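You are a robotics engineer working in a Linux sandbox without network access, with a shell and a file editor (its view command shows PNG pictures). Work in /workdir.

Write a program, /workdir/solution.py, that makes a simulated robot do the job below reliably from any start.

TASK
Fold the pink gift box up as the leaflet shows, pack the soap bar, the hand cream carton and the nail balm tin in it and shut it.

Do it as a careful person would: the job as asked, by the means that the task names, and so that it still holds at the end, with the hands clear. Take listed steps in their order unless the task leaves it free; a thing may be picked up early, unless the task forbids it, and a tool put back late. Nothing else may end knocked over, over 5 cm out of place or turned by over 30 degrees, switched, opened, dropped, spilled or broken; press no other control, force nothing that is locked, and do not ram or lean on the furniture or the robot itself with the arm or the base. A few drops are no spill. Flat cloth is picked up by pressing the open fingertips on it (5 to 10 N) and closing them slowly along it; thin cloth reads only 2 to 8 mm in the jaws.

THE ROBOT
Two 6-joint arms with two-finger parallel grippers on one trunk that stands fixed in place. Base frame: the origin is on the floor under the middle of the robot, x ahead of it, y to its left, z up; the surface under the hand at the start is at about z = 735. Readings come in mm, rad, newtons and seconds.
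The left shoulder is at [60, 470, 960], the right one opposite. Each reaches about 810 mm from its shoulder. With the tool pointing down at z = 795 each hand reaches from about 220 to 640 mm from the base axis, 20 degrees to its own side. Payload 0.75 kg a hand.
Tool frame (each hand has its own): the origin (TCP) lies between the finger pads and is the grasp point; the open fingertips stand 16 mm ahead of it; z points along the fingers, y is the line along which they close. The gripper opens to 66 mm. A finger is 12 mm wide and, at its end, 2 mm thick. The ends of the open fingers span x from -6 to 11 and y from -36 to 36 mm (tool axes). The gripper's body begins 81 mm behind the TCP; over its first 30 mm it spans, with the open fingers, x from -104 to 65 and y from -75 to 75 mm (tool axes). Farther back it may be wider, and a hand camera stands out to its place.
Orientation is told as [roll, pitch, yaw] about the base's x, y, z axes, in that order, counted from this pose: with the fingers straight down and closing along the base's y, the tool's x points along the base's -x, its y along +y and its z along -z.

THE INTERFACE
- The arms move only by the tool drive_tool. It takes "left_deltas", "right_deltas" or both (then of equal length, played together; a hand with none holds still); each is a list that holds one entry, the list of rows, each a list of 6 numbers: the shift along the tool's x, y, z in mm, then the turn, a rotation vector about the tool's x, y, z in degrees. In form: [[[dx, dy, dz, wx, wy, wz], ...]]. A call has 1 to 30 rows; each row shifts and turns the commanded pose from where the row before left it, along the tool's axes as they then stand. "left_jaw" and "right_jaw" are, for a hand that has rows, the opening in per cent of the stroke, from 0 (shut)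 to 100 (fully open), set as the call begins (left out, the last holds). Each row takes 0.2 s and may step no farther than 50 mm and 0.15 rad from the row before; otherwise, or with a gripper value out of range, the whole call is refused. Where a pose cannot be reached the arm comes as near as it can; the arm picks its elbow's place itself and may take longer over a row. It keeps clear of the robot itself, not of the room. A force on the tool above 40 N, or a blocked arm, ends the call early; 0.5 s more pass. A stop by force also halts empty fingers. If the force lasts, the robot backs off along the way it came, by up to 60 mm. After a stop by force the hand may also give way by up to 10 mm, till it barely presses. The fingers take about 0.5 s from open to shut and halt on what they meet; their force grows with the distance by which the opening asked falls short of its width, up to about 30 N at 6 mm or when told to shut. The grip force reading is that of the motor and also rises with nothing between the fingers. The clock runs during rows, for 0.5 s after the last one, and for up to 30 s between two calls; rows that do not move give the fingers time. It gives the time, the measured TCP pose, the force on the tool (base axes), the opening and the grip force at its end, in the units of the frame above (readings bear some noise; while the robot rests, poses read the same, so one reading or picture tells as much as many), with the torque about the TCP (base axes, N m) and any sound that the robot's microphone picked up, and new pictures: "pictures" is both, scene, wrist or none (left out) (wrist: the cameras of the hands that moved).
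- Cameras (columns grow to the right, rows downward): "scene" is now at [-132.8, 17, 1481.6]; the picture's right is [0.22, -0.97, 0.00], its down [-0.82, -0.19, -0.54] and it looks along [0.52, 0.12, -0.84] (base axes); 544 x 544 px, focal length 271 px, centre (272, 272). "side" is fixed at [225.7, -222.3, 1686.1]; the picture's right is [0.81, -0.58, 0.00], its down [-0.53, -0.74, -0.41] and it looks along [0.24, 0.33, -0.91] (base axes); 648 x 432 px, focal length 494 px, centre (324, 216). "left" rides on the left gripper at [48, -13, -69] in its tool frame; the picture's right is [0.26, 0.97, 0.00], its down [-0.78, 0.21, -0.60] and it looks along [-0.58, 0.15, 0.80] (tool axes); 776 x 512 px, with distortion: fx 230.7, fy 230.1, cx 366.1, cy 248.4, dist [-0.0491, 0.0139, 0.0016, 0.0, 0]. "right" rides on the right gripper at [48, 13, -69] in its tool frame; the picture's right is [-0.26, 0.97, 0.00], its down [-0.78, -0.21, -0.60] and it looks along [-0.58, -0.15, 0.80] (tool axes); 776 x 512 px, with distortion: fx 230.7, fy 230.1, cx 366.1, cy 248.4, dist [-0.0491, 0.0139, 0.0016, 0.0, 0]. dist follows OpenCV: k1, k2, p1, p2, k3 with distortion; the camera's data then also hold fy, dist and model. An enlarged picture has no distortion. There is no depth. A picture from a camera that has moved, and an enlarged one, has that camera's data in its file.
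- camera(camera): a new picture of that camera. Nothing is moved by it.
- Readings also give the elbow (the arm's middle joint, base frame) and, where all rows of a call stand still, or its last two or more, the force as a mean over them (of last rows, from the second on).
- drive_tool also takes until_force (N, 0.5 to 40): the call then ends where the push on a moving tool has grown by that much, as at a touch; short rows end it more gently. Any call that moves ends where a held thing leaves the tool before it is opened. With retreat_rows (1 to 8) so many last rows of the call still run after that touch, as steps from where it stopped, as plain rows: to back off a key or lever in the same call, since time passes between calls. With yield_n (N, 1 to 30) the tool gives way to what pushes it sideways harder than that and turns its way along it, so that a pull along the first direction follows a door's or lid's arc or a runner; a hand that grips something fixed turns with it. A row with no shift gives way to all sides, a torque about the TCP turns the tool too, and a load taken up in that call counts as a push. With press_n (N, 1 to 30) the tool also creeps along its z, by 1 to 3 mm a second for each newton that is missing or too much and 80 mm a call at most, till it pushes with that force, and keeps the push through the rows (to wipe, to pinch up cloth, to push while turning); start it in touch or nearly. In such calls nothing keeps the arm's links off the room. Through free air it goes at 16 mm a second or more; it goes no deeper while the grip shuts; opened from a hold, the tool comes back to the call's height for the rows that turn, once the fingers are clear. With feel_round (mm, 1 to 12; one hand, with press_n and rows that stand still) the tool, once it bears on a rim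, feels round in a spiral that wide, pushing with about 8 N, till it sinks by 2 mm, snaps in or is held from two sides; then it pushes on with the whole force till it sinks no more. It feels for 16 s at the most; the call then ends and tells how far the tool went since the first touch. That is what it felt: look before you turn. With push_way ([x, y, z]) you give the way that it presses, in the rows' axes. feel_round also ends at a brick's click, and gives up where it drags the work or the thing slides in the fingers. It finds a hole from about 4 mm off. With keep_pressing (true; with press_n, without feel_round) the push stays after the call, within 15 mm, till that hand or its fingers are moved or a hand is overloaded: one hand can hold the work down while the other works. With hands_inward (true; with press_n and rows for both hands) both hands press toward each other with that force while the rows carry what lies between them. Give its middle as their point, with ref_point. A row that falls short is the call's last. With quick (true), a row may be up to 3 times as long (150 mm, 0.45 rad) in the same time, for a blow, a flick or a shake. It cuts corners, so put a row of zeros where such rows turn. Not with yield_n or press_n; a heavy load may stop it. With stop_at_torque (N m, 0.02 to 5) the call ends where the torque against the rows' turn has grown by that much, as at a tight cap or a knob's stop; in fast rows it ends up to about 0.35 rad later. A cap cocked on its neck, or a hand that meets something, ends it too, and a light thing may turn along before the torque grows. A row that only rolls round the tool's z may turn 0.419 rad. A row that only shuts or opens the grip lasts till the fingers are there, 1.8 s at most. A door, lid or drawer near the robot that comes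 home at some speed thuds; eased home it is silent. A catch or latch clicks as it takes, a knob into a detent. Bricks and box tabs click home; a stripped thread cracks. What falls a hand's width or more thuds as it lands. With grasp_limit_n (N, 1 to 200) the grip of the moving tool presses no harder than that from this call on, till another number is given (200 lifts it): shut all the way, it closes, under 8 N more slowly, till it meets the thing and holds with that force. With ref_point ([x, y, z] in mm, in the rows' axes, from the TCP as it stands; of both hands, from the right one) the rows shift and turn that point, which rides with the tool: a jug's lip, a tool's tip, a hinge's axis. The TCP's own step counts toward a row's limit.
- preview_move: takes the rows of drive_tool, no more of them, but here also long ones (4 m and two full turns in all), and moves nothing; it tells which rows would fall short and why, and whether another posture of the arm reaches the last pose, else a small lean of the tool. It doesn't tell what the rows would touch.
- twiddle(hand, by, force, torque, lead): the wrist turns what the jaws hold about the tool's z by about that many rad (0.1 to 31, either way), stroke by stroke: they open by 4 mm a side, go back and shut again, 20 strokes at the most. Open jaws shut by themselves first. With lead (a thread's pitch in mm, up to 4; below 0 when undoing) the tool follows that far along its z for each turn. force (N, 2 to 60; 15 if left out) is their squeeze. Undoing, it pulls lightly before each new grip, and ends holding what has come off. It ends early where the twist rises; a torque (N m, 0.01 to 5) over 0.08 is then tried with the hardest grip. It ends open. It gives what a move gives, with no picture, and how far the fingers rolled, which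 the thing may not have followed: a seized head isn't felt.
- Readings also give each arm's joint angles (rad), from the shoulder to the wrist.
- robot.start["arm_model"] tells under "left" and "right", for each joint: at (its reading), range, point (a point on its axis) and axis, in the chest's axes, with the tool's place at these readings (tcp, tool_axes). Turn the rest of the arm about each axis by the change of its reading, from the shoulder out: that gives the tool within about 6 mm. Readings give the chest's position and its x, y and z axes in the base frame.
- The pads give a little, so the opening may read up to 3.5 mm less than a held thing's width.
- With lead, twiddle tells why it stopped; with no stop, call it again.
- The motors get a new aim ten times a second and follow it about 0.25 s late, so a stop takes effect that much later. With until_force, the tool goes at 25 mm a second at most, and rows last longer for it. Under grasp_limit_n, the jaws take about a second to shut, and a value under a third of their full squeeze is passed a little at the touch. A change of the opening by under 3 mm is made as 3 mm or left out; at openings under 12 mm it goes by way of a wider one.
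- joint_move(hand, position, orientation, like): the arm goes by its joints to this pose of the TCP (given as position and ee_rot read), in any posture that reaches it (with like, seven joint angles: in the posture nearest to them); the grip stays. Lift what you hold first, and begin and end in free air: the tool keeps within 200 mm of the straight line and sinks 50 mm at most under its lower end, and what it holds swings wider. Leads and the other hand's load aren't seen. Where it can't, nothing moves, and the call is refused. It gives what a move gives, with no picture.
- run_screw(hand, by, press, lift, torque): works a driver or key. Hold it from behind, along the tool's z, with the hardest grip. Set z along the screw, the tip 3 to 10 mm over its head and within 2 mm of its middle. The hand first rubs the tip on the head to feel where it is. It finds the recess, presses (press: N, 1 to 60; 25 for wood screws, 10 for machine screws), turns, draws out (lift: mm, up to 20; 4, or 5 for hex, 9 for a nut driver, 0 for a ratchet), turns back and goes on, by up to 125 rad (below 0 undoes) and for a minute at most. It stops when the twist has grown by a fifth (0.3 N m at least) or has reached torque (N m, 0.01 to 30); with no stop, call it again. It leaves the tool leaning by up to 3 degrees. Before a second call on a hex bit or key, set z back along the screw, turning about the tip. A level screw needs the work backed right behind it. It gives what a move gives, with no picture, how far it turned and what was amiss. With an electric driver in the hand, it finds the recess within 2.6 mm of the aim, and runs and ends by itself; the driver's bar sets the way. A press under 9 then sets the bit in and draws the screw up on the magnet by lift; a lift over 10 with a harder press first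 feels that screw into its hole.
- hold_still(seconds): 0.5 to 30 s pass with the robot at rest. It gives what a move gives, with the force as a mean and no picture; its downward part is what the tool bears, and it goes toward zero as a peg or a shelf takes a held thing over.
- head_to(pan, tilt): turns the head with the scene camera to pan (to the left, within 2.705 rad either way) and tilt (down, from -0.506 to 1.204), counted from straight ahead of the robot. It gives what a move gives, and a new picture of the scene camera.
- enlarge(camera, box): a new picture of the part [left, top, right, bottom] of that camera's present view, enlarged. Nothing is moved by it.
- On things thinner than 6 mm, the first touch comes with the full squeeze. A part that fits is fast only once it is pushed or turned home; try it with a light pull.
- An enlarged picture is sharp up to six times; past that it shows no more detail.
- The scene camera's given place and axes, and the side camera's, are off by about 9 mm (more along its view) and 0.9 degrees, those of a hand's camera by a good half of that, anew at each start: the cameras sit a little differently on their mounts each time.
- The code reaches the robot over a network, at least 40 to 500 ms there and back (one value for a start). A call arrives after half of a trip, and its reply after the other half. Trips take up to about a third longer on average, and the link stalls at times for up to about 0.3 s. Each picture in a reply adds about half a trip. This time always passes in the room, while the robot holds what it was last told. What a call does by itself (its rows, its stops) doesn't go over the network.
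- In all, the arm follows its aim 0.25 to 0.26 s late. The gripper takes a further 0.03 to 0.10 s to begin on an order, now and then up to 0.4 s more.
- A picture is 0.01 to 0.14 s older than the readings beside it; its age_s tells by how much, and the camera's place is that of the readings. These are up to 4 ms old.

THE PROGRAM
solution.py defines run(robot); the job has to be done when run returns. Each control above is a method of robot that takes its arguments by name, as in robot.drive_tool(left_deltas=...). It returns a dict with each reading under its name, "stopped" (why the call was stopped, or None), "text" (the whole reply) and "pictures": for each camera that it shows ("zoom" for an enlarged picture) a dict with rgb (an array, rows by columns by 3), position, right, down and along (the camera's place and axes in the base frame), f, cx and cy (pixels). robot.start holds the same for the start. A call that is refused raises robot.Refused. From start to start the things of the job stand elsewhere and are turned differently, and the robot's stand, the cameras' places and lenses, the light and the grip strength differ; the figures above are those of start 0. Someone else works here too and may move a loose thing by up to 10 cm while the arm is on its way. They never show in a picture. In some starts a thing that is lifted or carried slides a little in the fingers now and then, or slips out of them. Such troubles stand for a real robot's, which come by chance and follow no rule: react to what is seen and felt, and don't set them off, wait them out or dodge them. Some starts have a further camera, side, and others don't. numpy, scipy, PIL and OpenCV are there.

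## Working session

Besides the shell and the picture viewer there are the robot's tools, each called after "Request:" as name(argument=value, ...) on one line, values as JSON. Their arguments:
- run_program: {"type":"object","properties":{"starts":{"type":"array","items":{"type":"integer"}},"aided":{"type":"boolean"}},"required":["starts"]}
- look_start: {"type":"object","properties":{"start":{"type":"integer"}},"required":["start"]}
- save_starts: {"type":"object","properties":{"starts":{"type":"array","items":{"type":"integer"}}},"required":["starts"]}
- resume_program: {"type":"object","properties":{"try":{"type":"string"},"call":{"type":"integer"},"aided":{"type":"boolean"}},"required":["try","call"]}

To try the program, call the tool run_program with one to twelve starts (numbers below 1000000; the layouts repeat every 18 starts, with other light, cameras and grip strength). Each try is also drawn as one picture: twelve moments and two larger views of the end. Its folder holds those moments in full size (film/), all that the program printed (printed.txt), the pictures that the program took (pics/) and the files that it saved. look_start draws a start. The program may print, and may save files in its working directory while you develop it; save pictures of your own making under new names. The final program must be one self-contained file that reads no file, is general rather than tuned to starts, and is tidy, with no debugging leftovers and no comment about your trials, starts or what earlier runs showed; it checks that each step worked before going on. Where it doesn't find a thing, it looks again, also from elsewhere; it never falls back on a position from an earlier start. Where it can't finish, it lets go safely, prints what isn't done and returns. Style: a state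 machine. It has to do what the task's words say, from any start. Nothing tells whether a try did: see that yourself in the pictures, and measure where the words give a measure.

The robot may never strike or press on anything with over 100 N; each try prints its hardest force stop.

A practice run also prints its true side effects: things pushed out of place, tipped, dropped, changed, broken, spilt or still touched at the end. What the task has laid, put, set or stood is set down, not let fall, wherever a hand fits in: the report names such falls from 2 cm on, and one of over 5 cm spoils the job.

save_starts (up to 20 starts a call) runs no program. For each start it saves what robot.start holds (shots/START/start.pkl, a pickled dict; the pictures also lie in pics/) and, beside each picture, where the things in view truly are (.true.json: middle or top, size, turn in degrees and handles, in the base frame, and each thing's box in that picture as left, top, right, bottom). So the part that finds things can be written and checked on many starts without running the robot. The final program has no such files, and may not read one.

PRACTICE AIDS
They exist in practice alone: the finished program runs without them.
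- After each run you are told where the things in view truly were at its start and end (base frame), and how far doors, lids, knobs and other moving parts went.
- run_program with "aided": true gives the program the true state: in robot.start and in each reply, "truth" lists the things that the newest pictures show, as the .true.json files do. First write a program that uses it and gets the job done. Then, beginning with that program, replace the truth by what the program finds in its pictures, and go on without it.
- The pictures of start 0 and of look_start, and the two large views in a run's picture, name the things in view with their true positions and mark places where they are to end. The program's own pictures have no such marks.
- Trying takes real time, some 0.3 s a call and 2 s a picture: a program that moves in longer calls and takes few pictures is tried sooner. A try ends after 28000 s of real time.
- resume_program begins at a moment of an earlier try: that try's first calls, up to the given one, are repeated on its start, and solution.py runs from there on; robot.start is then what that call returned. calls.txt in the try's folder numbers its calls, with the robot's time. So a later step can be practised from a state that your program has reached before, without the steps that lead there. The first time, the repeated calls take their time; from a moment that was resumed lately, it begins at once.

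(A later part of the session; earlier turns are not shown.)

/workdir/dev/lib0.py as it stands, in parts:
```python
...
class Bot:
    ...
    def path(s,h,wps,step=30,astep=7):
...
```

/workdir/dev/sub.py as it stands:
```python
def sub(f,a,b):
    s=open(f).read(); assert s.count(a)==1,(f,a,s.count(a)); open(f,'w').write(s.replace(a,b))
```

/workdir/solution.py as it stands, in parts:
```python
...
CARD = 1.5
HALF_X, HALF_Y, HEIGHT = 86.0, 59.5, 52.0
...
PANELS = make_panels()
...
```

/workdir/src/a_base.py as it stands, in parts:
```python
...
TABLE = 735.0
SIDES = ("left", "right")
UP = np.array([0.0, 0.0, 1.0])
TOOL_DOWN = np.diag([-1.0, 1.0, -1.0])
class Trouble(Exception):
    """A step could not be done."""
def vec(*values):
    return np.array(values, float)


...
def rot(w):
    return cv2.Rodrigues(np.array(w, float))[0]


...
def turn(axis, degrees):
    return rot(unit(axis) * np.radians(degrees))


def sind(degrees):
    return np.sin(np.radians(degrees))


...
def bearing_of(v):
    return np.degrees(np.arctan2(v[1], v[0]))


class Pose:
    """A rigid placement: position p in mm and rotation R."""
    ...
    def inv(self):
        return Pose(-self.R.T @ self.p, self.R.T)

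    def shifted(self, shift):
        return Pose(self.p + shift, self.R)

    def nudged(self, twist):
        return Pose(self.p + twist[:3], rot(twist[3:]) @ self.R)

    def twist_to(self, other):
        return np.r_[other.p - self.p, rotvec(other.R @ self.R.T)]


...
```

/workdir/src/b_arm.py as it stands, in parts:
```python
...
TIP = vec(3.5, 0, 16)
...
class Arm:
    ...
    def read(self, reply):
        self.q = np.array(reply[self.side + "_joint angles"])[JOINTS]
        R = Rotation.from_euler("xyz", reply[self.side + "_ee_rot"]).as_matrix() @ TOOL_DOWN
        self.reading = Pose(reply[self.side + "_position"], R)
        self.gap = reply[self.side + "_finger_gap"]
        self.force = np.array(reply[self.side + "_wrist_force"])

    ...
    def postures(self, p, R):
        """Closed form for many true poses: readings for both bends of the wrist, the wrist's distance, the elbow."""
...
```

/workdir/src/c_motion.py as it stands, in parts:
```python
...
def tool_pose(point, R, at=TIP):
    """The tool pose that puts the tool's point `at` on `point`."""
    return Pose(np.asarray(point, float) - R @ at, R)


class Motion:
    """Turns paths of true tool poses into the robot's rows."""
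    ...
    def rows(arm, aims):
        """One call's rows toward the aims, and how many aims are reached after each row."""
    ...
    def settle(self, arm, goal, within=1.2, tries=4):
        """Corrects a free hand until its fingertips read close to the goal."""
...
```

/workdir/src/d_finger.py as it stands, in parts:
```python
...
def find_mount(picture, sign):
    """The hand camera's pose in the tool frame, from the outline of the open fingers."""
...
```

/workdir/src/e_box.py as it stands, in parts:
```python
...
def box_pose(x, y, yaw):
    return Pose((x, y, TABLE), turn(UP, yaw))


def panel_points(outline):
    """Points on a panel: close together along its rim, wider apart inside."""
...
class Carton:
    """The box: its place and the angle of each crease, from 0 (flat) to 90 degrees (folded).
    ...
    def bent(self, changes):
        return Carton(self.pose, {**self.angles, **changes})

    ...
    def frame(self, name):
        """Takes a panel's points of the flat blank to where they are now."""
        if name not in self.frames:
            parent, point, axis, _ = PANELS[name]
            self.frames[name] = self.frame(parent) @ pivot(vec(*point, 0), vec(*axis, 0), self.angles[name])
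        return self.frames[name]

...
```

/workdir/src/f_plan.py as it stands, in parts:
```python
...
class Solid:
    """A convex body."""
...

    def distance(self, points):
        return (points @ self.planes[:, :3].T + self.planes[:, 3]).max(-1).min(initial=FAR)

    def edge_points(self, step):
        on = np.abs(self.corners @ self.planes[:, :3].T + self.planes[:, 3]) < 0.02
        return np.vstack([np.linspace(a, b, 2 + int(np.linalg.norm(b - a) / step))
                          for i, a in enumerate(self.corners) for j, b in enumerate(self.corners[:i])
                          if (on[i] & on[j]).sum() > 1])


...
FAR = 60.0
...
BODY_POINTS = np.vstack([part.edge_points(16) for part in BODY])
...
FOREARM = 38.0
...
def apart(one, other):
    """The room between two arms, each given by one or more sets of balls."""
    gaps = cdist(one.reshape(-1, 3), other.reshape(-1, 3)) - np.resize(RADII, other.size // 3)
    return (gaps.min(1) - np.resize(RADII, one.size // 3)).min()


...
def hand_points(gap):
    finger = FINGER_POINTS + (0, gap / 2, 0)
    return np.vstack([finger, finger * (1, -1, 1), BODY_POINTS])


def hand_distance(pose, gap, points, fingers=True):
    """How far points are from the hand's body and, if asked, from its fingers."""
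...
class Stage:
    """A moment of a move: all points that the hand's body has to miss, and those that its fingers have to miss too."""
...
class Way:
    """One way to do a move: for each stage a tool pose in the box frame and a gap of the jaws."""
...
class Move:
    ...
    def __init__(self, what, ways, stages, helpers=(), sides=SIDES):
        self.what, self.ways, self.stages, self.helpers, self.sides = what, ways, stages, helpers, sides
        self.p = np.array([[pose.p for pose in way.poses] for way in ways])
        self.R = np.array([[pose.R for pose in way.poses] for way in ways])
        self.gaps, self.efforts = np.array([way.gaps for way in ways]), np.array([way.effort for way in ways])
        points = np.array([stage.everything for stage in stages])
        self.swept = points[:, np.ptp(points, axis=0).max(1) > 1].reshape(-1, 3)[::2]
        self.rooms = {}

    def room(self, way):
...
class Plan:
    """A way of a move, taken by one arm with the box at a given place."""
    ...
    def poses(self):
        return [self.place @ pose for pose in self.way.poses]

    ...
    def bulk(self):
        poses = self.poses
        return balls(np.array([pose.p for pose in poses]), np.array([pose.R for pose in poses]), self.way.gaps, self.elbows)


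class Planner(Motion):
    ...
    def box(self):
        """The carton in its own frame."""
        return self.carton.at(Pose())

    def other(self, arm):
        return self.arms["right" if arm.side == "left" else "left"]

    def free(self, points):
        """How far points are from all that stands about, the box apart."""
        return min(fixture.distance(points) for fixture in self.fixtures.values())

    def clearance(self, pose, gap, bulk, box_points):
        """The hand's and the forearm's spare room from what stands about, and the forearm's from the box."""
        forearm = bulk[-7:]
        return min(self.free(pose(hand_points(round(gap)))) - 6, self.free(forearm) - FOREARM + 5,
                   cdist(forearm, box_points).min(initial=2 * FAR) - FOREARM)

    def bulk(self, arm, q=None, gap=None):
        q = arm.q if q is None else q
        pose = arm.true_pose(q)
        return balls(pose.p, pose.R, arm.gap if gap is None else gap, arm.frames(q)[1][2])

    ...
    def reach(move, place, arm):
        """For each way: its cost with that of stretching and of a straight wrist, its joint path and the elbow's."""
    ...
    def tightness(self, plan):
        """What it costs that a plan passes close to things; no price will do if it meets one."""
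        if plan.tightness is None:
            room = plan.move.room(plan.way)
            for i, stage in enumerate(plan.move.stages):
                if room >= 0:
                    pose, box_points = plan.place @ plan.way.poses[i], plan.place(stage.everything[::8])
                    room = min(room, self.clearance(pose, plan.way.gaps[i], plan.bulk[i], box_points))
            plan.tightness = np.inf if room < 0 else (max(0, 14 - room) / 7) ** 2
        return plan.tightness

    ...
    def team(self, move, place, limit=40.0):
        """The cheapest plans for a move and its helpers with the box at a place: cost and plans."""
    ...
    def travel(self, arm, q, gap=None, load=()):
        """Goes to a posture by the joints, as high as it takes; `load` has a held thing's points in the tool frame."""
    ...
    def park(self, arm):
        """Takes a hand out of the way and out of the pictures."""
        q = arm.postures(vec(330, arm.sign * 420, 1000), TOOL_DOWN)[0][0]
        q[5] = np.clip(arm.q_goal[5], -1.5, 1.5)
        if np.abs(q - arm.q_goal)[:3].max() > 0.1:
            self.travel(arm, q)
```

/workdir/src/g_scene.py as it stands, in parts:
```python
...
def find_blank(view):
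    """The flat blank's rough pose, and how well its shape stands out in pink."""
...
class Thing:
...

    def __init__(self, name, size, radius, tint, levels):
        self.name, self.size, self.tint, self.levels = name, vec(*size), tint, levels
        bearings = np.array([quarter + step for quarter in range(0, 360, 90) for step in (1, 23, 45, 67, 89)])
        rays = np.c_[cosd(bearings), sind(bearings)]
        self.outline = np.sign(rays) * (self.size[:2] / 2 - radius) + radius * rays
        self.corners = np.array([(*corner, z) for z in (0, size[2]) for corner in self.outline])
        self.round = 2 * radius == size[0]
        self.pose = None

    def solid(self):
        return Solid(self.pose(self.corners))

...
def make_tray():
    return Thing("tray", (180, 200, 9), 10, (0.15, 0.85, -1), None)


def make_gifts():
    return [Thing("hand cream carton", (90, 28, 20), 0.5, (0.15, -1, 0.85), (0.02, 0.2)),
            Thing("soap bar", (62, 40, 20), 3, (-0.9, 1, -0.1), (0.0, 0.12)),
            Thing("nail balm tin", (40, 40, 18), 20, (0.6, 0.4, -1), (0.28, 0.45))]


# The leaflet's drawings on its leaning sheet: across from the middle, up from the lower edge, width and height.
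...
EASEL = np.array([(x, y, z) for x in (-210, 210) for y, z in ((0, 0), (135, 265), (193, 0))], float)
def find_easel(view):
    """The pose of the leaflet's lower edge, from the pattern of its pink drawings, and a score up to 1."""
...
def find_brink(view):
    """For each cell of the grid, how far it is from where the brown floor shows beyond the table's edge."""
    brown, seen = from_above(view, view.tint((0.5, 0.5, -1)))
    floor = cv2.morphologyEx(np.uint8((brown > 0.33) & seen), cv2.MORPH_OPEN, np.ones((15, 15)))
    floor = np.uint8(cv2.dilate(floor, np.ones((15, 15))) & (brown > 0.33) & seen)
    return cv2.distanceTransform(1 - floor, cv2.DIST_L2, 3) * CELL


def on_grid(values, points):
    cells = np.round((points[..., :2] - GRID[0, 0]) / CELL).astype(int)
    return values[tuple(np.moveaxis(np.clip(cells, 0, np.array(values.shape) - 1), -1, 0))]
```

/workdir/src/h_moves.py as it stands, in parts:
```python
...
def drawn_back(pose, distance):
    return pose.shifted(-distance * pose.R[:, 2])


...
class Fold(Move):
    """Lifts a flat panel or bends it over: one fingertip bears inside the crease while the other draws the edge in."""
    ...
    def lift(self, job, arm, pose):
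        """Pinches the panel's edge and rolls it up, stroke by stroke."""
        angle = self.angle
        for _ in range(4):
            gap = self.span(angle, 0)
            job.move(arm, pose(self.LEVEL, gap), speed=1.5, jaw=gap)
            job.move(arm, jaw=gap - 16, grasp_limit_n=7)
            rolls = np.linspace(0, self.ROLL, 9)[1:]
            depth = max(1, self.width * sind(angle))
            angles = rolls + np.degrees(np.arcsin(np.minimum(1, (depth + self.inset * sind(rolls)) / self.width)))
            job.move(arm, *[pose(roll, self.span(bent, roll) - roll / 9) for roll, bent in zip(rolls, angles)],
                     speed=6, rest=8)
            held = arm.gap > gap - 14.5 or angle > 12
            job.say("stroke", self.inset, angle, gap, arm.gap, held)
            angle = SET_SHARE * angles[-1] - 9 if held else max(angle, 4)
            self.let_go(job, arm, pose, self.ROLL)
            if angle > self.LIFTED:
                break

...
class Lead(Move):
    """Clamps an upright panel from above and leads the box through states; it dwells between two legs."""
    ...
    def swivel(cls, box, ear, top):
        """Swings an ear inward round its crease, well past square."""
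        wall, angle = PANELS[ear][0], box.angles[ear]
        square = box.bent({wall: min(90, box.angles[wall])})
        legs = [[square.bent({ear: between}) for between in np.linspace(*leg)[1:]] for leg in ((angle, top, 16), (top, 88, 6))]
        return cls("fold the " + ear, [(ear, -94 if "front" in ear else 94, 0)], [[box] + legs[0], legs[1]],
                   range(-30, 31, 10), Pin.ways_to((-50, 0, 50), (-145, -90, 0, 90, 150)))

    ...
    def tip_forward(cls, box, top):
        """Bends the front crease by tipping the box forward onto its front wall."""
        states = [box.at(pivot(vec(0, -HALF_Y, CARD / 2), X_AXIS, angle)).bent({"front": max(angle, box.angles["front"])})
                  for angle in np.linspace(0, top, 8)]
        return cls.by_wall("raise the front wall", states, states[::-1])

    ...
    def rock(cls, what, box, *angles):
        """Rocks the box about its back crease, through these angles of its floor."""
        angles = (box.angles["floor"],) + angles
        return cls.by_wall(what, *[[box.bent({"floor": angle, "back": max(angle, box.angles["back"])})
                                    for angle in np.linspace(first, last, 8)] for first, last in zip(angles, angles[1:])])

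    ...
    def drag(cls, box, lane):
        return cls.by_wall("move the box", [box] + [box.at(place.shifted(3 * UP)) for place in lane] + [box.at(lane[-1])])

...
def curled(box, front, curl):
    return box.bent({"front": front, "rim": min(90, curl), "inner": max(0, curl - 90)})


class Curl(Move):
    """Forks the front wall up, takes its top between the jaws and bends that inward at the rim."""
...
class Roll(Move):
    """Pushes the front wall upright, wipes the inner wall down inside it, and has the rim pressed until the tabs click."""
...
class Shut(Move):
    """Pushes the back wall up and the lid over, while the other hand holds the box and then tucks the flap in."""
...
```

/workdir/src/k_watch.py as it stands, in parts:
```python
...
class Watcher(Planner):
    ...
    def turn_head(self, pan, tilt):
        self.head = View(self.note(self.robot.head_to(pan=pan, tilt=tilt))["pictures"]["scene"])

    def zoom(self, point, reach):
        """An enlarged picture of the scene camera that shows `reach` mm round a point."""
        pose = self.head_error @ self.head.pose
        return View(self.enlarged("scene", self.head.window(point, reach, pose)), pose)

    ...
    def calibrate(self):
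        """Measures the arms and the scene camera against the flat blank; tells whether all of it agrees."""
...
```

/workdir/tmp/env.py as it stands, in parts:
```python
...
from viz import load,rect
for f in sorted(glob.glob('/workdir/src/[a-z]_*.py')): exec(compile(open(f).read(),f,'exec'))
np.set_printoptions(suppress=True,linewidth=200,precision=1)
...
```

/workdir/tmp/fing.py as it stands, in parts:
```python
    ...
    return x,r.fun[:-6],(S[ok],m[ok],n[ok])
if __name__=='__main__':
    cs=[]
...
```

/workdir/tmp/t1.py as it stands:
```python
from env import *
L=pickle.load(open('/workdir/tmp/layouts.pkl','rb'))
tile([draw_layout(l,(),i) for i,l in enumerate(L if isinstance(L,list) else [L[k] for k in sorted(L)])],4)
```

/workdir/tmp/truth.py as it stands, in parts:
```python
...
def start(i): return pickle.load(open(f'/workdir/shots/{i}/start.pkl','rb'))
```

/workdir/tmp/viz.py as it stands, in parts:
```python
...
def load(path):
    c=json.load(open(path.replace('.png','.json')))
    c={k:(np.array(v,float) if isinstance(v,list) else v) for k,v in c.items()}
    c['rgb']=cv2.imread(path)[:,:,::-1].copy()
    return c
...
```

```bash
cd /workdir; cat > src/i_pack.py <<'E'


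# ---------------------------------------------------------------- packing moves

GRASP_HEIGHT = 9.0
GENTLE_GRIP = 6
FLOOR_SPACE = np.array([(-77, -47), (77, 52)])


class Pick(Move):
    """Takes a gift by its two long faces; it is worked out in the gift's frame."""

    def __init__(self, gift, side):
        self.gift, ways = gift, []
        yaws = product(range(0, 360, 20), [0]) if gift.round else product((0, 180), (-12, 0, 12))
        for (yaw, twist), pitch, roll in product(yaws, range(-56, 57, 8), (-10, 0, 10)):
            pose = tool_pose(GRASP_HEIGHT * UP, turn(UP, yaw + twist) @ turn(X_AXIS, roll) @ turn(Y_AXIS, pitch) @ TOOL_DOWN)
            ways.append(Way([drawn_back(pose, 25).shifted(28 * UP), pose], gift.size[1] + 20,
                            (pitch / 25) ** 2 + (twist / 9) ** 2 + (roll / 7) ** 2, pitch=pitch))
        super().__init__("pick up the " + gift.name, ways, [Stage(np.empty((0, 3)))] * 2, sides=[side])
        self.meets = ("tray", gift.name)

    def perform(self, job, plan):
        """From the hover pose: goes down, grips and lifts."""
        arm, (hover, grasp) = plan.arm, plan.poses
        above = grasp.nudged(0.4 * grasp.twist_to(hover))
        job.move(arm, hover, above, speed=10, free=True)
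        job.settle(arm, above, tries=2)
        job.move(arm, grasp, speed=5)
        job.move(arm, jaw=0, rest=9, grasp_limit_n=GENTLE_GRIP)
        job.probe(arm, "gripped")
        if abs(arm.gap - self.gift.size[1]) > 9:
            raise Trouble(f"the {self.gift.name} isn't between the jaws")
        arm.laden = True
        job.move(arm, grasp.shifted(12 * UP), speed=4)
        job.move(arm, hover, speed=8)


class Place(Move):
    """Sets a gift down on the box's floor. If it hangs askew, the floor turns it level between the fingertips."""

    def __init__(self, box, gift, pick, packed):
        self.gift, ways = gift, []
        taken = [Solid(corners) for corners in packed]
        rim = np.c_[panel_points(gift.outline)[:, :2], np.full(len(panel_points(gift.outline)), GRASP_HEIGHT)]
        pitches = [pitch for pitch in range(-32, 33, 8) if abs(pitch - pick.way.pitch) <= 32]
        for x, y, yaw in product(range(-56, 57, 4), (-22, -10, 2, 14, 26), range(0, 360, 30 if gift.round else 90)):
            seat = Pose((x, y, CARD), turn(UP, yaw))
            spot = seat(rim)
            if (np.clip(spot[:, :2], *FLOOR_SPACE) == spot[:, :2]).all() and all(other.distance(spot) > 5 for other in taken):
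                astray = ((abs(x) - gift.slot) / 5) ** 2 + ((y - 2) / 20) ** 2 + 9 * (not gift.round and yaw % 180 == 0)
                for pitch in pitches:
                    tilt = abs(pitch - pick.way.pitch)
                    pose = seat @ tool_pose(GRASP_HEIGHT * UP, turn(Y_AXIS, pitch) @ TOOL_DOWN)
                    ways.append(Way([pose.shifted((HEIGHT + 16 + gift.size[0] / 2 * sind(tilt)) * UP), pose], gift.size[1] + 8,
                                    12 * astray / (astray + 8) + (tilt / 20) ** 2))
        stage = Stage(np.vstack([box.points(PANELS.keys() - {"floor"})] + [other.edge_points(5) for other in taken]))
        super().__init__("pack the " + gift.name, ways, [stage] * 2, sides=[pick.arm.side])
        self.pick = pick

    def perform(self, job, plan):
        arm, (hover, seat) = plan.arm, plan.poses
        job.fetch(self.pick)
        job.travel(arm, plan.path[0], load=self.pick.way.poses[1].inv()(Solid(self.gift.corners).edge_points(12)))
        job.probe(arm, "hover")
        job.settle(arm, hover, tries=2)
        job.move(arm, seat.shifted(24 * UP), speed=8, rest=0)
        job.move(arm, seat.shifted(-0.5 * UP), speed=3)
        job.probe(arm, "seated")
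        arm.laden = False
        job.move(arm, jaw=plan.way.gaps[1], rest=4)
        job.move(arm, seat.shifted(20 * UP), speed=5, rest=0)
        job.move(arm, hover, speed=12, grasp_limit_n=FULL_GRIP)
E
cat > src/m_job.py <<'E'


# ---------------------------------------------------------------- doing one step

STATIONS = [box_pose(*station) for station in product(range(255, 451, 15), range(-100, 341, 20), range(-140, 11, 8))]
EASY, DRAG_COST, HOPELESS = 7.0, 3.0, 40.0


class Worker(Watcher):
    """Does a move where the box lies, or first drags the box to a place that suits the move better."""

    def attempt(self, *moves):
        """Does the easiest of the moves, or a drag in its stead, and looks at the outcome."""
        cost, plans, move = min(((*self.team(move, self.carton.pose, HOPELESS), move) for move in moves),
                                key=lambda choice: choice[0])
        self.say(move.what, "costs", round(cost, 1))
        if cost > EASY and any(self.carton.angles[wall] > 60 for wall in SIDES):
            plans = self.find_station(move, min(cost - DRAG_COST, HOPELESS)) or plans
        if not plans:
            raise Trouble(f"no hand can {move.what}")
        self.report(plans)
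        plans[0].move.perform(self, *plans)
        self.step_back(plans[0].arm)

    def step_back(self, first):
        for arm in (first, self.other(first)):
            self.park(arm)
        self.look()

    def crowding(self, points, margin):
        """For each fixture and for the table's edge, how many of the points come within the margin."""
        return np.array([(fixture.distances(points) < margin).sum() for fixture in self.fixtures.values()]
                        + [(on_grid(self.brink, points) < margin).sum()])

    def find_station(self, move, limit):
        """The plan for dragging the box to where the move costs least, if that is under the limit."""
        points, stations, best = self.box.points()[::3], [], []
        for place in STATIONS:
            if self.free(place(points[::8])) > 10 and not self.crowding(place(points), 10).any():
                twist = self.home.twist_to(place)
                toll = (np.linalg.norm(twist[:3]) / 130) ** 2 + 0.7 * twist[5] ** 2
                ease = min(self.reach(move, place, self.arms[side])[0].min() for side in move.sides)
                stations.append((toll + ease, toll, place))
        for bound, toll, place in sorted(stations, key=lambda station: station[0]):
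            if bound >= limit:
                break
            lane = self.find_lane(points, place)
            cost = toll + self.team(move, place, limit - toll)[0] if lane else np.inf
            if cost < limit:
                extra, plans = self.team(Lead.drag(self.box, lane), self.carton.pose, min(HOPELESS, (limit - cost) / 0.2))
                if plans:
                    limit, best = cost + 0.2 * extra - 0.7, plans
                    self.say("station", xyy(place), round(toll, 1), round(cost - toll, 1), round(extra, 1), len(stations))
        return best

    def find_lane(self, points, goal):
        """Places in the box frame that lead to the goal, along which the box runs into nothing."""
        here = self.carton.pose
        twist, shares = here.twist_to(goal), np.linspace(0, 1, 11)
        for hub, haste in product((60, 220, -100), (1, 2.5, 0.4)):
            hub = hub * Y_AXIS
            lane = [tool_pose(here(hub) + (goal(hub) - here(hub)) * share, rot(twist[3:] * share ** haste) @ here.R, hub)
                    for share in shares]
            if (np.diff([self.crowding(place(points), 4) for place in lane], axis=0) <= 0).all():
                return [here.inv() @ place for place in lane]
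        return None

    def approach(self, plan):
        self.travel(plan.arm, plan.path[0], plan.way.gaps[0])

    def fetch(self, plan):
        self.approach(plan)
        plan.move.perform(self, plan)
        del self.fixtures[plan.move.gift.name]


# ---------------------------------------------------------------- the job

EARS = [f"{side} {end} ear" for side in SIDES for end in ("front", "back")]
WINGS = [f"{side} wing" for side in SIDES]


class Job(Worker):
    """The states of the job. Each does one step and returns the next state; it moves on once its result is seen."""

    def __init__(self, robot):
        super().__init__(robot)
        self.tray, self.gifts = make_tray(), make_gifts()
        self.home = self.brink = None

    def short(self, names, angle):
        return [name for name in names if self.carton.angles[name] < angle]

    def survey(self):
        for arm in self.arms.values():
            arm.mount = find_mount(self.robot.start["pictures"][arm.side], arm.sign)[0]
            self.park(arm)
        self.turn_head(0.05, 0.92)
        view = self.zoom(vec(560, 120, TABLE), 640)
        self.carton = Carton(find_blank(view)[0])
        self.fixtures["easel"] = Solid(find_easel(view)[0](EASEL))
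        if not self.calibrate():
            raise Trouble("the cameras don't agree on the blank")
        self.home = self.carton.pose
        view = self.zoom(vec(560, 120, TABLE), 640)
        self.fixtures["easel"] = Solid(find_easel(view)[0](EASEL))
        self.brink = find_brink(view)
        self.find_things()
        return self.fold_side_walls

    def fold_side_walls(self):
        walls = self.short(SIDES, 83)
        if not walls:
            return self.fold_ears
        self.attempt(*[Fold(self.box, wall, 151, 28) for wall in walls])
        return self.fold_side_walls

    def fold_ears(self):
        ears = self.short(EARS, 78)
        if not ears:
            return self.fold_front_wall
        self.attempt(*[Lead.swivel(self.box, ear, 148) for ear in ears])
        return self.fold_ears

    def fold_front_wall(self):
        angles = self.carton.angles
        if angles["rim"] + angles["inner"] > 170:
            return self.fold_back_wall
        if angles["front"] < 22:
            self.attempt(Lead.tip_forward(self.box, 66))
        elif angles["rim"] + angles["inner"] < 25:
            self.attempt(Curl(self.box))
        else:
            self.attempt(Roll(self.box))
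        return self.fold_front_wall

    def fold_back_wall(self):
        if self.carton.angles["floor"] > 25:
            return self.fold_wings_and_flap
        self.attempt(Lead.rock("fold the back wall", self.box, 86, 42))
        return self.fold_back_wall

    def fold_wings_and_flap(self):
        moves = [Fold(self.box, wing, 162, 34) for wing in self.short(WINGS, 88)] \
            or [Fold(self.box, flap, 107, 22) for flap in self.short(["flap"], 45)]
        if not moves:
            return self.set_upright
        self.attempt(*moves)
        return self.fold_wings_and_flap

    def set_upright(self):
        if not self.carton.angles["floor"]:
            return self.pack_gifts
        self.attempt(Lead.rock("set the box upright", self.box, 0))
        return self.set_upright

    def is_packed(self, gift):
        return (np.abs(self.carton.pose.inv()(gift.pose.p)[:2]) < (HALF_X, HALF_Y)).all()

    def pack_gifts(self):
        self.find_things()
        loose = [gift for gift in self.gifts if not self.is_packed(gift)]
        if not loose:
            return self.shut_lid
        packed = [(self.carton.pose.inv() @ gift.pose)(gift.corners) for gift in self.gifts if gift not in loose]
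        gift = loose[0]
        picks = sorted((self.team(Pick(gift, side), gift.pose) for side in SIDES), key=lambda pick: pick[0])
        self.say("picks", [(round(cost, 1), plans and (plans[0].arm.side, plans[0].way.pitch)) for cost, plans in picks])
        moves = [Place(self.box, gift, plans[0], packed) for cost, plans in picks if cost < picks[0][0] + 3]
        if not moves:
            raise Trouble(f"no hand reaches the {gift.name}")
        self.attempt(*moves)
        return self.pack_gifts

    def shut_lid(self):
        if self.carton.angles["lid"] > 80:
            return None
        self.attempt(Shut(self.box))
        return self.shut_lid
E
python3 - <<'E'
import sys; sys.path.insert(0,'dev')
from sub import sub
sub('src/f_plan.py','''    def distance(self, points):
        return (points @ self.planes[:, :3].T + self.planes[:, 3]).max(-1).min(initial=FAR)
''','''    def distances(self, points):
        return (points @ self.planes[:, :3].T + self.planes[:, 3]).max(-1)

    def distance(self, points):
        return self.distances(points).min(initial=FAR)
''')
sub('src/f_plan.py','''        self.rooms = {}
''','''        self.meets, self.rooms = (), {}
''')
sub('src/f_plan.py','''    def free(self, points):
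        """How far points are from all that stands about, the box apart."""
        return min(fixture.distance(points) for fixture in self.fixtures.values())

    def clearance(self, pose, gap, bulk, box_points):''','''    def free(self, points, apart_from=()):
        """How far points are from all that stands about besides the box."""
        return min(fixture.distance(points) for name, fixture in self.fixtures.items() if name not in apart_from)

    def clearance(self, pose, gap, bulk, box_points, meets=()):''')
sub('src/f_plan.py','self.free(pose(hand_points(round(gap)))) - 6','self.free(pose(hand_points(round(gap))), meets) - 6')
sub('src/f_plan.py','plan.bulk[i], box_points))','plan.bulk[i], box_points, plan.move.meets))')
sub('src/g_scene.py','''    def __init__(self, name, size, radius, tint, levels):
        self.name, self.size, self.tint, self.levels = name, vec(*size), tint, levels
''','''    def __init__(self, name, size, radius, tint, levels=None, slot=None):
        self.name, self.size, self.tint, self.levels, self.slot = name, vec(*size), tint, levels, slot
''')
sub('src/g_scene.py',''', None)


def make_gifts():
''',''')


def make_gifts():
    """The gifts in the order of packing; the last number tells how far from the box's middle each is to lie."""
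''')
sub('src/g_scene.py','(0.02, 0.2))','(0.02, 0.2), 46)')
sub('src/g_scene.py','(0.0, 0.12))','(0.0, 0.12), 4)')
sub('src/g_scene.py','(0.28, 0.45))','(0.28, 0.45), 52)')
E
cat > dev/devkit.py <<'E'


import pickle,time,traceback
np.set_printoptions(suppress=True,linewidth=200,precision=1)
OUT=open('out.txt','w')
def say(*a): print(*[round(float(x),1) if isinstance(x,(float,np.floating)) else x for x in a],file=OUT); OUT.flush()
Motion.say=lambda s,*a:say(*a)
NAMES={'pink gift box '+k:v for k,v in {'left side':'left','right side':'right','front wall':'front','wall top':'rim','inner wall':'inner','back wall':'back','lid':'lid','lid flap':'flap','left lid wing':'left wing','right lid wing':'right wing','left front ear':'left front ear','right front ear':'right front ear','left back ear':'left back ear','right back ear':'right back ear'}.items()}
def xyy(p): return np.r_[p.p[:2],bearing_of(p.R[:,0])]
def brief(ang): return ' '.join(f"{''.join(w[0] for w in k.split()) if ' ' in k else k[:3]}={ang[k]:.0f}" for k in PANELS if abs(ang.get(k,0))>1.5)
class Count:
    def __init__(s,r,n=0): s._r=r; s.n=n; s.start=r.start; s.Refused=r.Refused; s.last=r.start; s.T={t['name']:t for t in r.start.get('truth',[])}; s.clock=0
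    def __getattr__(s,k):
        f=getattr(s._r,k)
        def g(**kw):
            s.n+=1; r=s.last=f(**kw); s.clock=r.get('clock',s.clock)
            s.T.update({t['name']:t for t in r.get('truth') or []})
            if r.get('heard'): say('SOUND',s.n,r['heard'])
            if r.get('stopped') or 'out of reach' in r.get('text',''): say('HALT',s.n,r['stopped'],[l for l in r['text'].split('\n') if 'reach' in l])
            return r
        return g
def _plain(o,memo,skip=('robot','reply','rgb','smooth','light','pink')):
    if isinstance(o,dict): return {'__d':[(_plain(k,memo,skip),_plain(v,memo,skip)) for k,v in o.items()]}
    if isinstance(o,(list,tuple)): return type(o)(_plain(v,memo,skip) for v in o)
    if type(o).__name__ in globals() and hasattr(o,'__dict__') and not isinstance(o,np.ndarray):
        if id(o) in memo: return {'__r':id(o)}
        memo[id(o)]=1
        return {'__c':type(o).__name__,'id':id(o),'v':_plain({k:v for k,v in o.__dict__.items() if k not in skip},memo,skip)}
    return o
def _build(o,memo):
    if isinstance(o,dict):
        if '__d' in o: return {_build(k,memo):_build(v,memo) for k,v in o['__d']}
        if '__r' in o: return memo[o['__r']]
        x=memo[o['id']]=object.__new__(globals()[o['__c']]); x.__dict__.update(_build(o['v'],memo)); return x
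    if isinstance(o,(list,tuple)): return type(o)(_build(v,memo) for v in o)
    return o
def dump(m,name):
    import zlib
    open(f'ck_{name}_{m.robot.n}.pkl','wb').write(zlib.compress(pickle.dumps(_plain({k:(np.uint8(np.minimum(v,40)) if k=='brink' else v) for k,v in m.__dict__.items() if k not in('robot','reply')},{}))))
def resume(cls,robot):
    import base64,zlib
    m=cls.__new__(cls); m.__dict__.update(_build(pickle.loads(zlib.decompress(base64.b64decode(CK))),{})); m.robot=Count(robot,CKN); return m
def keep(name,view,extra=None):
    d={k:getattr(view,k) for k in('focal','centre','dist')}; d.update(p=view.pose.p,R=view.pose.R,png=cv2.imencode('.png',view.rgb)[1],extra=extra)
    open(name+'.pkl','wb').write(pickle.dumps(d))
def report(s,plans):
    for p in plans: say('  ',s.robot.n,'t=%d'%s.robot.clock,'cpu=%d'%time.process_time(),p.move.what,p.arm.side,'cost',p.cost,'tight',p.tightness,{k:v for k,v in p.way.__dict__.items() if np.isscalar(v) and k!='effort'},p.way.poses[1](TIP),p.way.poses[1].R[:,2])
Motion.report=report
Motion.probe=lambda s,*a:None
E
cat > dev/fake.py <<'E'
# dry run of the plan on a kinematic stand-in: fake.py layout...
import sys,pickle,glob,os,numpy as np
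os.environ['OMP_NUM_THREADS']='1'
sys.path.insert(0,'/workdir/tmp'); from truth import start
L=int(sys.argv[1]); os.makedirs(f'/tmp/fake/{L}',exist_ok=True); os.chdir(f'/tmp/fake/{L}')
for f in sorted(glob.glob('/workdir/src/[a-z]_*.py'))+['/workdir/dev/devkit.py']: exec(compile(open(f).read(),f,'exec'))
LAY=pickle.load(open('/workdir/tmp/layouts.pkl','rb'))[L]
class Fake:
    class Refused(Exception): pass
    def __init__(s,i): s.start=start(i); s.n=0; s.clock=0
def outcome(move,c):
    w=move.what; a=c.angles
    if isinstance(move,Fold): n=w[9:]; return c.bent({n:28 if a[n]<23 else 0.615*move.top-4})
    if isinstance(move,Lead):
        e=move.legs[-1][-1]
        if 'ear' in w: return c.bent({w[9:]:87})
        if 'front' in w: return c.bent({'front':33})
        return Carton(c.pose@e.pose,e.angles)
    if isinstance(move,Curl): return curled(c,42,45)
    if isinstance(move,Roll): return curled(c,90,180)
    if isinstance(move,Shut): return c.bent(dict(back=90,lid=90,flap=90))
    return c
class Dry(Job):
    def play(s,arm,path,push=None,jaw=None,rest=1,free=False,**o):
        if len(path): arm.q=np.array(path[-1]); arm.q_goal=arm.q.copy()
        if jaw is not None: arm.gap=max(jaw,34*(o.get('grasp_limit_n')==GENTLE_GRIP))
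        s.robot.n+=1; s.robot.clock+=0.2*(len(path)+rest)+0.8
    def wait(s,t): s.robot.clock+=t
    def report(s,plans): report(s,plans); s.did=plans[0]; s.before=s.carton
    def step_back(s,first):
        s.carton=outcome(s.did.move,s.before); super().step_back(first)
        if isinstance(s.did.move,Place):
            P=s.did.poses[1]; s.did.move.gift.pose=Pose(P(TIP)-9*UP,turn(UP,bearing_of(P.R[:,1])+90))
    def look(s): pass
    def find_things(s):
        for g in s.gifts+[s.tray]:
            g.pose=g.pose or box_pose(*LAY['things'][g.name]).shifted(UP*4*(g is not s.tray))
            if not s.is_packed(g): s.fixtures[g.name]=g.solid()
def make():
    j=Dry(Fake(L)); j.carton=Carton(box_pose(*LAY['box'])); j.home=j.carton.pose; j.brink=LAY['brink']
    j.fixtures['easel']=Solid(box_pose(*LAY['easel'])(EASEL)); j.find_things()
    for a in j.arms.values(): j.park(a)
    return j
if __name__=='__main__':
    j=make(); state=j.fold_side_walls
    try:
        for _ in range(60):
            state=state()
            if not state: say('DONE',j.robot.n,j.robot.clock,time.process_time()); break
    except Exception: say(traceback.format_exc()[-700:])
E
export OMP_NUM_THREADS=1 OPENBLAS_NUM_THREADS=1; time timeout 500 python3 dev/fake.py 0; cut -c1-170 /tmp/fake/0/out.txt
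```

```text
fold the left costs 0.9
   2 t=7 cpu=0 fold the left left cost 0.9 tight 0.1 {'along': 30, 'pitch': 0, 'flip': 1} [-108.6   30.     2.4] [ 0.  0. -1.]
stroke 10.0 0 61.5 45.5 False
stroke 10.0 4 61.0 45.0 False
stroke 10.0 4 61.0 45.0 False
stroke 10.0 4 61.0 45.0 False
fold the left costs 1.1
   33 t=75 cpu=0 fold the left left cost 1.1 tight 0.0 {'along': 30, 'pitch': 0, 'flip': 1} [-100.2   30.     2.4] [ 0.  0. -1.]
fold the right costs 3.7
   57 t=119 cpu=0 fold the right right cost 3.7 tight 0.0 {'along': 0, 'pitch': 24, 'flip': -1} [108.6   4.4   4.3] [-0.   0.4 -0.9]
stroke 9.9 0 61.4 45.4 False
stroke 9.9 4 61.0 45.0 False
stroke 9.9 4 61.0 45.0 False
stroke 9.9 4 61.0 45.0 False
fold the right costs 6.0
   88 t=190 cpu=1 fold the right left cost 5.8 tight 0.2 {'along': 0, 'pitch': -24, 'flip': -1} [100.3  -4.4   4.3] [-0.  -0.4 -0.9]
fold the left back ear costs 2.0
   112 t=238 cpu=2 fold the left back ear left cost 0.5 tight 0.1 {} [-86.7  94.   35.2] [ 0.  -0.2 -1. ]
   112 t=238 cpu=2 hold the box down right cost 1.9 tight 0.5 {} [  49.1 -149.9    7.5] [-0.7  0.  -0.7]
clamped 0
fold the right front ear costs 2.5
   127 t=287 cpu=3 fold the right front ear right cost 1.0 tight 1.6 {} [ 86.7 -94.   35.2] [-0.  -0.2 -1. ]
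   127 t=287 cpu=3 hold the box down left cost 0.0 tight 0.0 {} [-53.7 153.1   6.5] [ 0.  0. -1.]
clamped 0
fold the right back ear costs 4.1
   142 t=339 cpu=4 fold the right back ear left cost 1.2 tight 1.6 {} [86.7 94.  35.2] [-0.  0. -1.]
   142 t=339 cpu=4 hold the box down right cost 1.9 tight 0.5 {} [  46.8 -145.4   10.1] [-0.7  0.  -0.7]
clamped 0
fold the left front ear costs inf
station [360.  80. -60.] 0.1 4.1 14.0 699
station [375.  80. -52.] 0.2 3.6 9.9 699
station [390.  80. -36.] 0.3 2.3 9.0 699
   157 t=393 cpu=37 move the box left cost 0.0 tight 0.0 {} [-86.7   0.   35.2] [ 0.  0. -1.]
clamped 0
fold the left front ear costs 2.3
   164 t=412 cpu=37 fold the left front ear left cost 0.0 tight 0.5 {} [-86.7 -94.   35.2] [ 0.  0. -1.]
   164 t=412 cpu=37 hold the box down right cost 1.8 tight 0.6 {} [  49.  -141.2    9.6] [-0.6  0.4 -0.7]
clamped 0
raise the front wall costs 3.3
   179 t=464 cpu=38 raise the front wall left cost 2.7 tight 0.6 {} [-86.7  15.   35.2] [ 0.  -0.6 -0.8]
clamped 0
bend the front wall's top costs inf
station [330. -20. -20.] 0.9 1.9 0.4 570
   187 t=499 cpu=43 move the box left cost 0.3 tight 0.2 {} [-86.7  15.   35.2] [ 0.  0. -1.]
clamped 0
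bend the front wall's top costs 1.9
   194 t=520 cpu=43 bend the front wall's top right cost 1.1 tight 0.3 {'flip': 1} [   0.  -136.4   44.3] [ 0.  0. -1.]
   194 t=520 cpu=43 hold the box down left cost 0.6 tight 0.0 {} [32.3 81.   8.5] [-0.  -0.5 -0.9]
roll the front wall in costs 1.6
   215 t=582 cpu=44 roll the front wall in right cost 0.3 tight 0.0 {} [  40.  -127.4   67.8] [-0.3  0.  -1. ]
   215 t=582 cpu=44 hold the box down left cost 0.0 tight 0.0 {} [-65.4  89.8   6.5] [ 0.  0. -1.]
   215 t=582 cpu=44 hold the box down left cost 0.1 tight 1.7 {} [-70.  -56.   59.5] [ 0.2 -0.1 -1. ]
fold the back wall costs inf
station [315. 120. -44.] 0.1 3.1 0.8 1113
station [330. 120. -52.] 0.1 1.9 0.8 1113
   245 t=640 cpu=49 move the box right cost 0.8 tight 0.0 {} [86.7  0.  35.2] [-0.   0.3 -0.9]
clamped 0
fold the back wall costs 1.9
   252 t=660 cpu=50 fold the back wall left cost 1.9 tight 0.0 {} [-86.7 -15.   35.2] [ 0.  0. -1.]
clamped 0
fold the left wing costs 0.3
   260 t=696 cpu=50 fold the left wing left cost 0.3 tight 0.0 {'along': 0, 'pitch': 0, 'flip': -1} [-97.7 185.2   2.4] [ 0.  0. -1.]
stroke 17.5 0 61.5 45.5 False
stroke 17.5 4 61.1 45.1 False
stroke 17.5 4 61.1 45.1 False
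stroke 17.5 4 61.1 45.1 False
fold the left wing costs 0.8
   291 t=763 cpu=50 fold the left wing left cost 0.8 tight 0.0 {'along': 0, 'pitch': 0, 'flip': -1} [-90.5 185.2   2.4] [ 0.  0. -1.]
fold the right wing costs 7.1
station [330.  40.  -4.] 0.6 3.2 0.5 1525
station [330.  40.   4.] 0.8 2.1 0.5 1525
station [270. 180. -60.] 0.7 1.5 0.2 1525
   315 t=807 cpu=53 move the box left cost 0.2 tight 0.0 {} [-86.7  38.4  66.2] [ 0.  -0.5 -0.8]
clamped 0
fold the right wing costs 1.5
   322 t=826 cpu=53 fold the right wing left cost 1.5 tight 0.0 {'along': 0, 'pitch': -12, 'flip': -1} [ 97.7 180.4   3.4] [-0.  -0.2 -1. ]
stroke 17.5 0 61.5 45.5 False
stroke 17.5 4 61.1 45.1 False
stroke 17.5 4 61.1 45.1 False
stroke 17.5 4 61.1 45.1 False
fold the right wing costs 1.7
   353 t=897 cpu=53 fold the right wing left cost 1.6 tight 0.1 {'along': 0, 'pitch': -12, 'flip': -1} [ 90.5 180.4   3.4] [-0.  -0.2 -1. ]
fold the flap costs 1.0
   377 t=943 cpu=53 fold the flap left cost 1.0 tight 0.0 {'along': 0, 'pitch': 0, 'flip': 1} [  0.  239.4   2.4] [ 0. -0. -1.]
stroke 17.2 0 61.5 45.5 False
stroke 17.2 4 61.1 45.1 False
stroke 17.2 4 61.1 45.1 False
stroke 17.2 4 61.1 45.1 False
fold the flap costs 3.9
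   408 t=1012 cpu=53 fold the flap left cost 1.6 tight 2.3 {'along': -30, 'pitch': 12, 'flip': 1} [-34.7 234.6   3.4] [-0.2 -0.  -1. ]
set the box upright costs inf
station [330. 100. -68.] 0.1 0.4 0.2 2189
   426 t=1051 cpu=61 move the box left cost 0.2 tight 0.0 {} [-86.7  38.4  66.2] [ 0.  -0.7 -0.7]
clamped 0
set the box upright costs 0.4
   433 t=1071 cpu=62 set the box upright left cost 0.4 tight 0.0 {} [-86.7  38.4  66.2] [ 0.  -0.8 -0.6]
clamped 0
picks [(inf, []), (inf, [])]
Traceback (most recent call last):
  File "/workdir/dev/fake.py", line 48, in <module>
    state=state()
  File "/workdir/src/m_job.py", line 171, in pack_gifts
    raise Trouble(f"no hand reaches the {gift.name}")
Trouble: no hand reaches the hand cream carton

real	1m2.326s
user	1m2.154s
sys	0m0.084s
```

```bash
cd /workdir; cat >> dev/devkit.py <<'E'
def why(j,move,place,n=2):
    say('why',move.what,'squeeze',j.free(place(move.swept)))
    for side in move.sides:
        arm=j.arms[side]; costs,paths,elbows=j.reach(move,place,arm); rows=[]
        for i in np.argsort(costs)[:min(150,np.isfinite(costs).sum())]:
            p=Plan(arm,move,move.ways[i],place,paths[i],elbows[i],costs[i]); T=[]
            for pose,gap,bulk,st in zip(p.way.poses,p.way.gaps,p.bulk,move.stages):
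                fa=bulk[-7:]
                T.append([pose(BODY_POINTS)[:,2].min()-6,j.free((place@pose)(hand_points(round(gap))),move.meets)-6,j.free(fa)-FOREARM+5,hand_distance(pose,gap,st.shunned)*2-2,hand_distance(pose,gap,st.everything,False)-4,cdist(fa,place(st.everything[::8])).min(initial=120)-FOREARM])
            rows.append((np.min(T),p,np.array(T)))
        say(' ',side,'reachable',np.isfinite(costs).sum(),'of',len(costs))
        for r,p,T in sorted(rows,key=lambda x:-x[0])[:n]: say('   ',p.cost,p.way.poses[1](TIP),p.way.poses[1].R[:,2],'table,fix,forefix,finger,body,fore',T.min(0),T.argmin(0))
E
cat > tmp/t2.py <<'E'
import sys; sys.path.insert(0,'/workdir/dev')
from fake import *
j=make()
for g in j.gifts[:1]:
    for s in SIDES: why(j,Pick(g,s),g.pose)
print(open('out.txt').read())
E
python3 tmp/t2.py 0
```

```text
why pick up the hand cream carton squeeze 60.0
  left reachable 0 of 270
why pick up the hand cream carton squeeze 60.0
  right reachable 0 of 270
```

```bash
cd /workdir; cat > tmp/t2.py <<'E'
import sys; sys.path.insert(0,'/workdir/dev')
from fake import *
j=make()
for a in j.arms.values():
    print(a.pivots,a.limits,np.linalg.norm(a.pivots[2]-a.pivots[1]),np.linalg.norm(a.pivots[4]-a.pivots[2]),np.linalg.norm(a.tool.p-a.pivots[4]))
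LL=pickle.load(open('/workdir/tmp/layouts.pkl','rb'))
for i in range(18):
    row=[]
    for g in j.gifts:
        x,y,yaw=LL[i]['things'][g.name]
        row.append(' '.join('%s %3d/%2d'%(a.side[0],np.hypot(x-a.pivots[1][0],y-a.pivots[1][1]),abs((bearing_of(vec(x,y,0)-a.pivots[1])-yaw+90)%180-90)) for a in j.arms.values()))
    print(i,' | '.join(row))
E
python3 tmp/t2.py 0
```

```text
[[  60.   470.   912. ]
 [  60.   470.   960. ]
 [ 177.1  357.  1219. ]
 [ 318.8  220.5 1182.9]
 [ 389.6  152.2 1164.9]
 [ 388.1  153.2 1060.2]] [[-3.1  3.1]
 [-1.8  1.2]
 [ 0.   3.1]
 [-3.1  3.1]
 [-1.8  2.2]
 [-3.1  3.1]] 305.8797329985372 300.0409696756608 199.72773968691286
[[  60.2 -470.   911.9]
 [  60.2 -470.   960. ]
 [ 156.1 -382.5 1236.9]
 [ 302.9 -248.4 1215.3]
 [ 376.4 -181.4 1204.5]
 [ 375.  -182.7 1099.8]] [[-3.1  3.1]
 [-1.8  1.2]
 [ 0.   3.1]
 [-3.1  3.1]
 [-1.8  2.2]
 [-3.1  3.1]] 305.82130513442394 300.0448692430624 199.73257120590125
0 l 722/27 r 682/56 | l 806/51 r 641/48 | l 730/46 r 584/43
1 l 911/60 r 620/46 | l 863/41 r 526/39 | l 811/52 r 593/29
2 l 762/87 r 423/13 | l 853/ 7 r 461/78 | l 851/67 r 371/24
3 l 802/73 r 580/10 | l 898/ 5 r 622/79 | l 880/58 r 531/20
4 l 713/10 r 523/71 | l 689/76 r 621/15 | l 773/42 r 597/43
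5 l 806/66 r 474/22 | l 870/25 r 554/53 | l 904/62 r 479/17
6 l 770/15 r 597/78 | l 756/71 r 693/ 9 | l 838/44 r 676/31
7 l 642/58 r 661/29 | l 697/32 r 747/48 | l 740/47 r 675/35
8 l 592/39 r 630/40 | l 617/49 r 724/38 | l 681/54 r 662/34
9 l 921/64 r 440/14 | l 822/11 r 423/76 | l 858/59 r 506/23
10 l 790/62 r 613/34 | l 849/29 r 702/44 | l 888/51 r 635/23
11 l 712/64 r 608/26 | l 810/12 r 622/86 | l 779/58 r 535/30
12 l 675/28 r 609/57 | l 682/59 r 708/25 | l 756/41 r 667/40
13 l 652/28 r 669/61 | l 736/49 r 619/42 | l 664/61 r 569/37
14 l 831/31 r 331/49 | l 840/57 r 427/32 | l 914/64 r 381/17
15 l 789/74 r 614/21 | l 722/29 r 540/65 | l 691/50 r 626/40
16 l 730/53 r 686/29 | l 632/23 r 692/66 | l 686/40 r 766/39
17 l 717/27 r 664/58 | l 801/51 r 621/47 | l 727/49 r 566/42
```

```bash
cd /workdir; cat > tmp/t2.py <<'E'
import sys; sys.path.insert(0,'/workdir/dev')
from fake import *
j=make(); g=j.gifts[0]; m=Pick(g,'left'); arm=j.arms['left']
print(g.pose.p,xyy(g.pose))
q,span,el=arm.postures(g.pose(m.p),g.pose.R@m.R)
i=span.max(1).argmin(); print(span[i],q[:,i],m.ways[i].pitch)
E
python3 tmp/t2.py 0
```

```text
[582.  -29.6 739. ] [582.  -29.6 163.8]
[526.  552.1] [[[ 0.8  1.   1.2 -1.8  0.2 -1. ]
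  [ 0.8  1.1  1.  -1.6  0.2 -1.2]]

 [[ 0.8  1.   1.2  1.4 -0.2  2.1]
  [ 0.8  1.1  1.   1.5 -0.2  2. ]]] 56
```

```bash
cd /workdir; cat >> tmp/t2.py <<'E'
for i in np.where(span.max(1)<600)[0]: print(span[i],np.round(q[0,i,1],2).tolist(),m.ways[i].pitch,m.ways[i].effort)
E
python3 tmp/t2.py 0
```

```text
[582.  -29.6 739. ] [582.  -29.6 163.8]
[526.  552.1] [[[ 0.8  1.   1.2 -1.8  0.2 -1. ]
  [ 0.8  1.1  1.  -1.6  0.2 -1.2]]

 [[ 0.8  1.   1.2  1.4 -0.2  2.1]
  [ 0.8  1.1  1.   1.5 -0.2  2. ]]] 56
[583.9 599.7] [0.87, 1.32, 0.48, -0.54, 0.79, -2.55] 40 6.378594104308391
[572.4 589.6] [0.83, 1.23, 0.66, -0.38, 0.62, -2.57] 40 4.337777777777778
[562.6 581.2] [0.78, 1.18, 0.77, -0.12, 0.48, -2.7] 40 6.378594104308391
[561.  580.9] [0.88, 1.21, 0.77, -0.85, 0.54, -2.22] 48 7.504994104308389
[550.7 571.8] [0.84, 1.16, 0.87, -0.73, 0.39, -2.22] 48 5.464177777777778
[541.7 564.3] [0.8, 1.13, 0.94, -0.48, 0.25, -2.34] 48 7.504994104308389
[542.6 566.2] [0.89, 1.18, 0.92, -1.33, 0.43, -1.74] 56 8.83619410430839
[533.7 558.5] [0.85, 1.15, 0.99, -1.4, 0.3, -1.54] 56 6.795377777777778
[526.  552.1] [0.82, 1.13, 1.05, -1.64, 0.17, -1.18] 56 8.83619410430839
[570.1 587.8] [0.83, 1.22, 0.69, -0.41, 0.59, -2.26] 40 4.600816326530612
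[568.6 587.4] [0.89, 1.25, 0.69, -0.81, 0.63, -2.0] 48 3.6864
[553. 574.] [0.86, 1.18, 0.85, -0.82, 0.43, -1.86] 48 5.727216326530613
[568.5 588.5] [0.94, 1.3, 0.68, -1.14, 0.7, -1.83] 56 7.0584163265306135
[554.2 576.1] [0.91, 1.23, 0.83, -1.21, 0.55, -1.6] 56 5.017600000000001
[540.9 564.8] [0.88, 1.18, 0.94, -1.35, 0.41, -1.32] 56 7.0584163265306135
[573.7 592. ] [0.91, 1.28, 0.63, -0.84, 0.69, -1.71] 48 7.504994104308389
[566.1 586.6] [0.94, 1.29, 0.7, -1.15, 0.67, -1.41] 56 8.83619410430839
[528.8 554.4] [0.81, 1.13, 1.03, -1.51, 0.17, 1.83] -56 8.83619410430839
[536.8 561.2] [0.85, 1.15, 0.97, -1.32, 0.3, 1.52] -56 6.795377777777778
[546.  569.2] [0.88, 1.19, 0.9, -1.28, 0.44, 1.34] -56 8.83619410430839
[545.7 567.8] [0.79, 1.14, 0.91, -0.42, 0.27, 0.74] -48 7.504994104308389
[554.8 575.6] [0.84, 1.17, 0.83, -0.67, 0.41, 0.87] -48 5.464177777777778
[565.4 584.9] [0.88, 1.23, 0.72, -0.81, 0.57, 0.86] -48 7.504994104308389
[567.5 585.7] [0.78, 1.2, 0.71, -0.11, 0.52, 0.42] -40 6.378594104308391
[577.5 594.3] [0.82, 1.26, 0.59, -0.35, 0.66, 0.54] -40 4.337777777777778
[543.  566.5] [0.88, 1.18, 0.92, -1.3, 0.41, 1.77] -56 7.0584163265306135
[556.8 578.3] [0.91, 1.23, 0.8, -1.17, 0.55, 1.49] -56 5.017600000000001
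[571.6 591.3] [0.94, 1.31, 0.64, -1.1, 0.71, 1.26] -56 7.0584163265306135
[556.2 576.8] [0.85, 1.18, 0.82, -0.77, 0.45, 1.23] -48 5.727216326530613
[572.2 590.6] [0.89, 1.26, 0.65, -0.78, 0.65, 1.1] -48 3.6864
[574.2 591.6] [0.83, 1.24, 0.63, -0.38, 0.62, 0.84] -40 4.600816326530612
[567.3 587.4] [0.93, 1.28, 0.69, -1.13, 0.67, 1.7] -56 8.83619410430839
[575.9 593.8] [0.9, 1.29, 0.6, -0.81, 0.7, 1.39] -48 7.504994104308389
```

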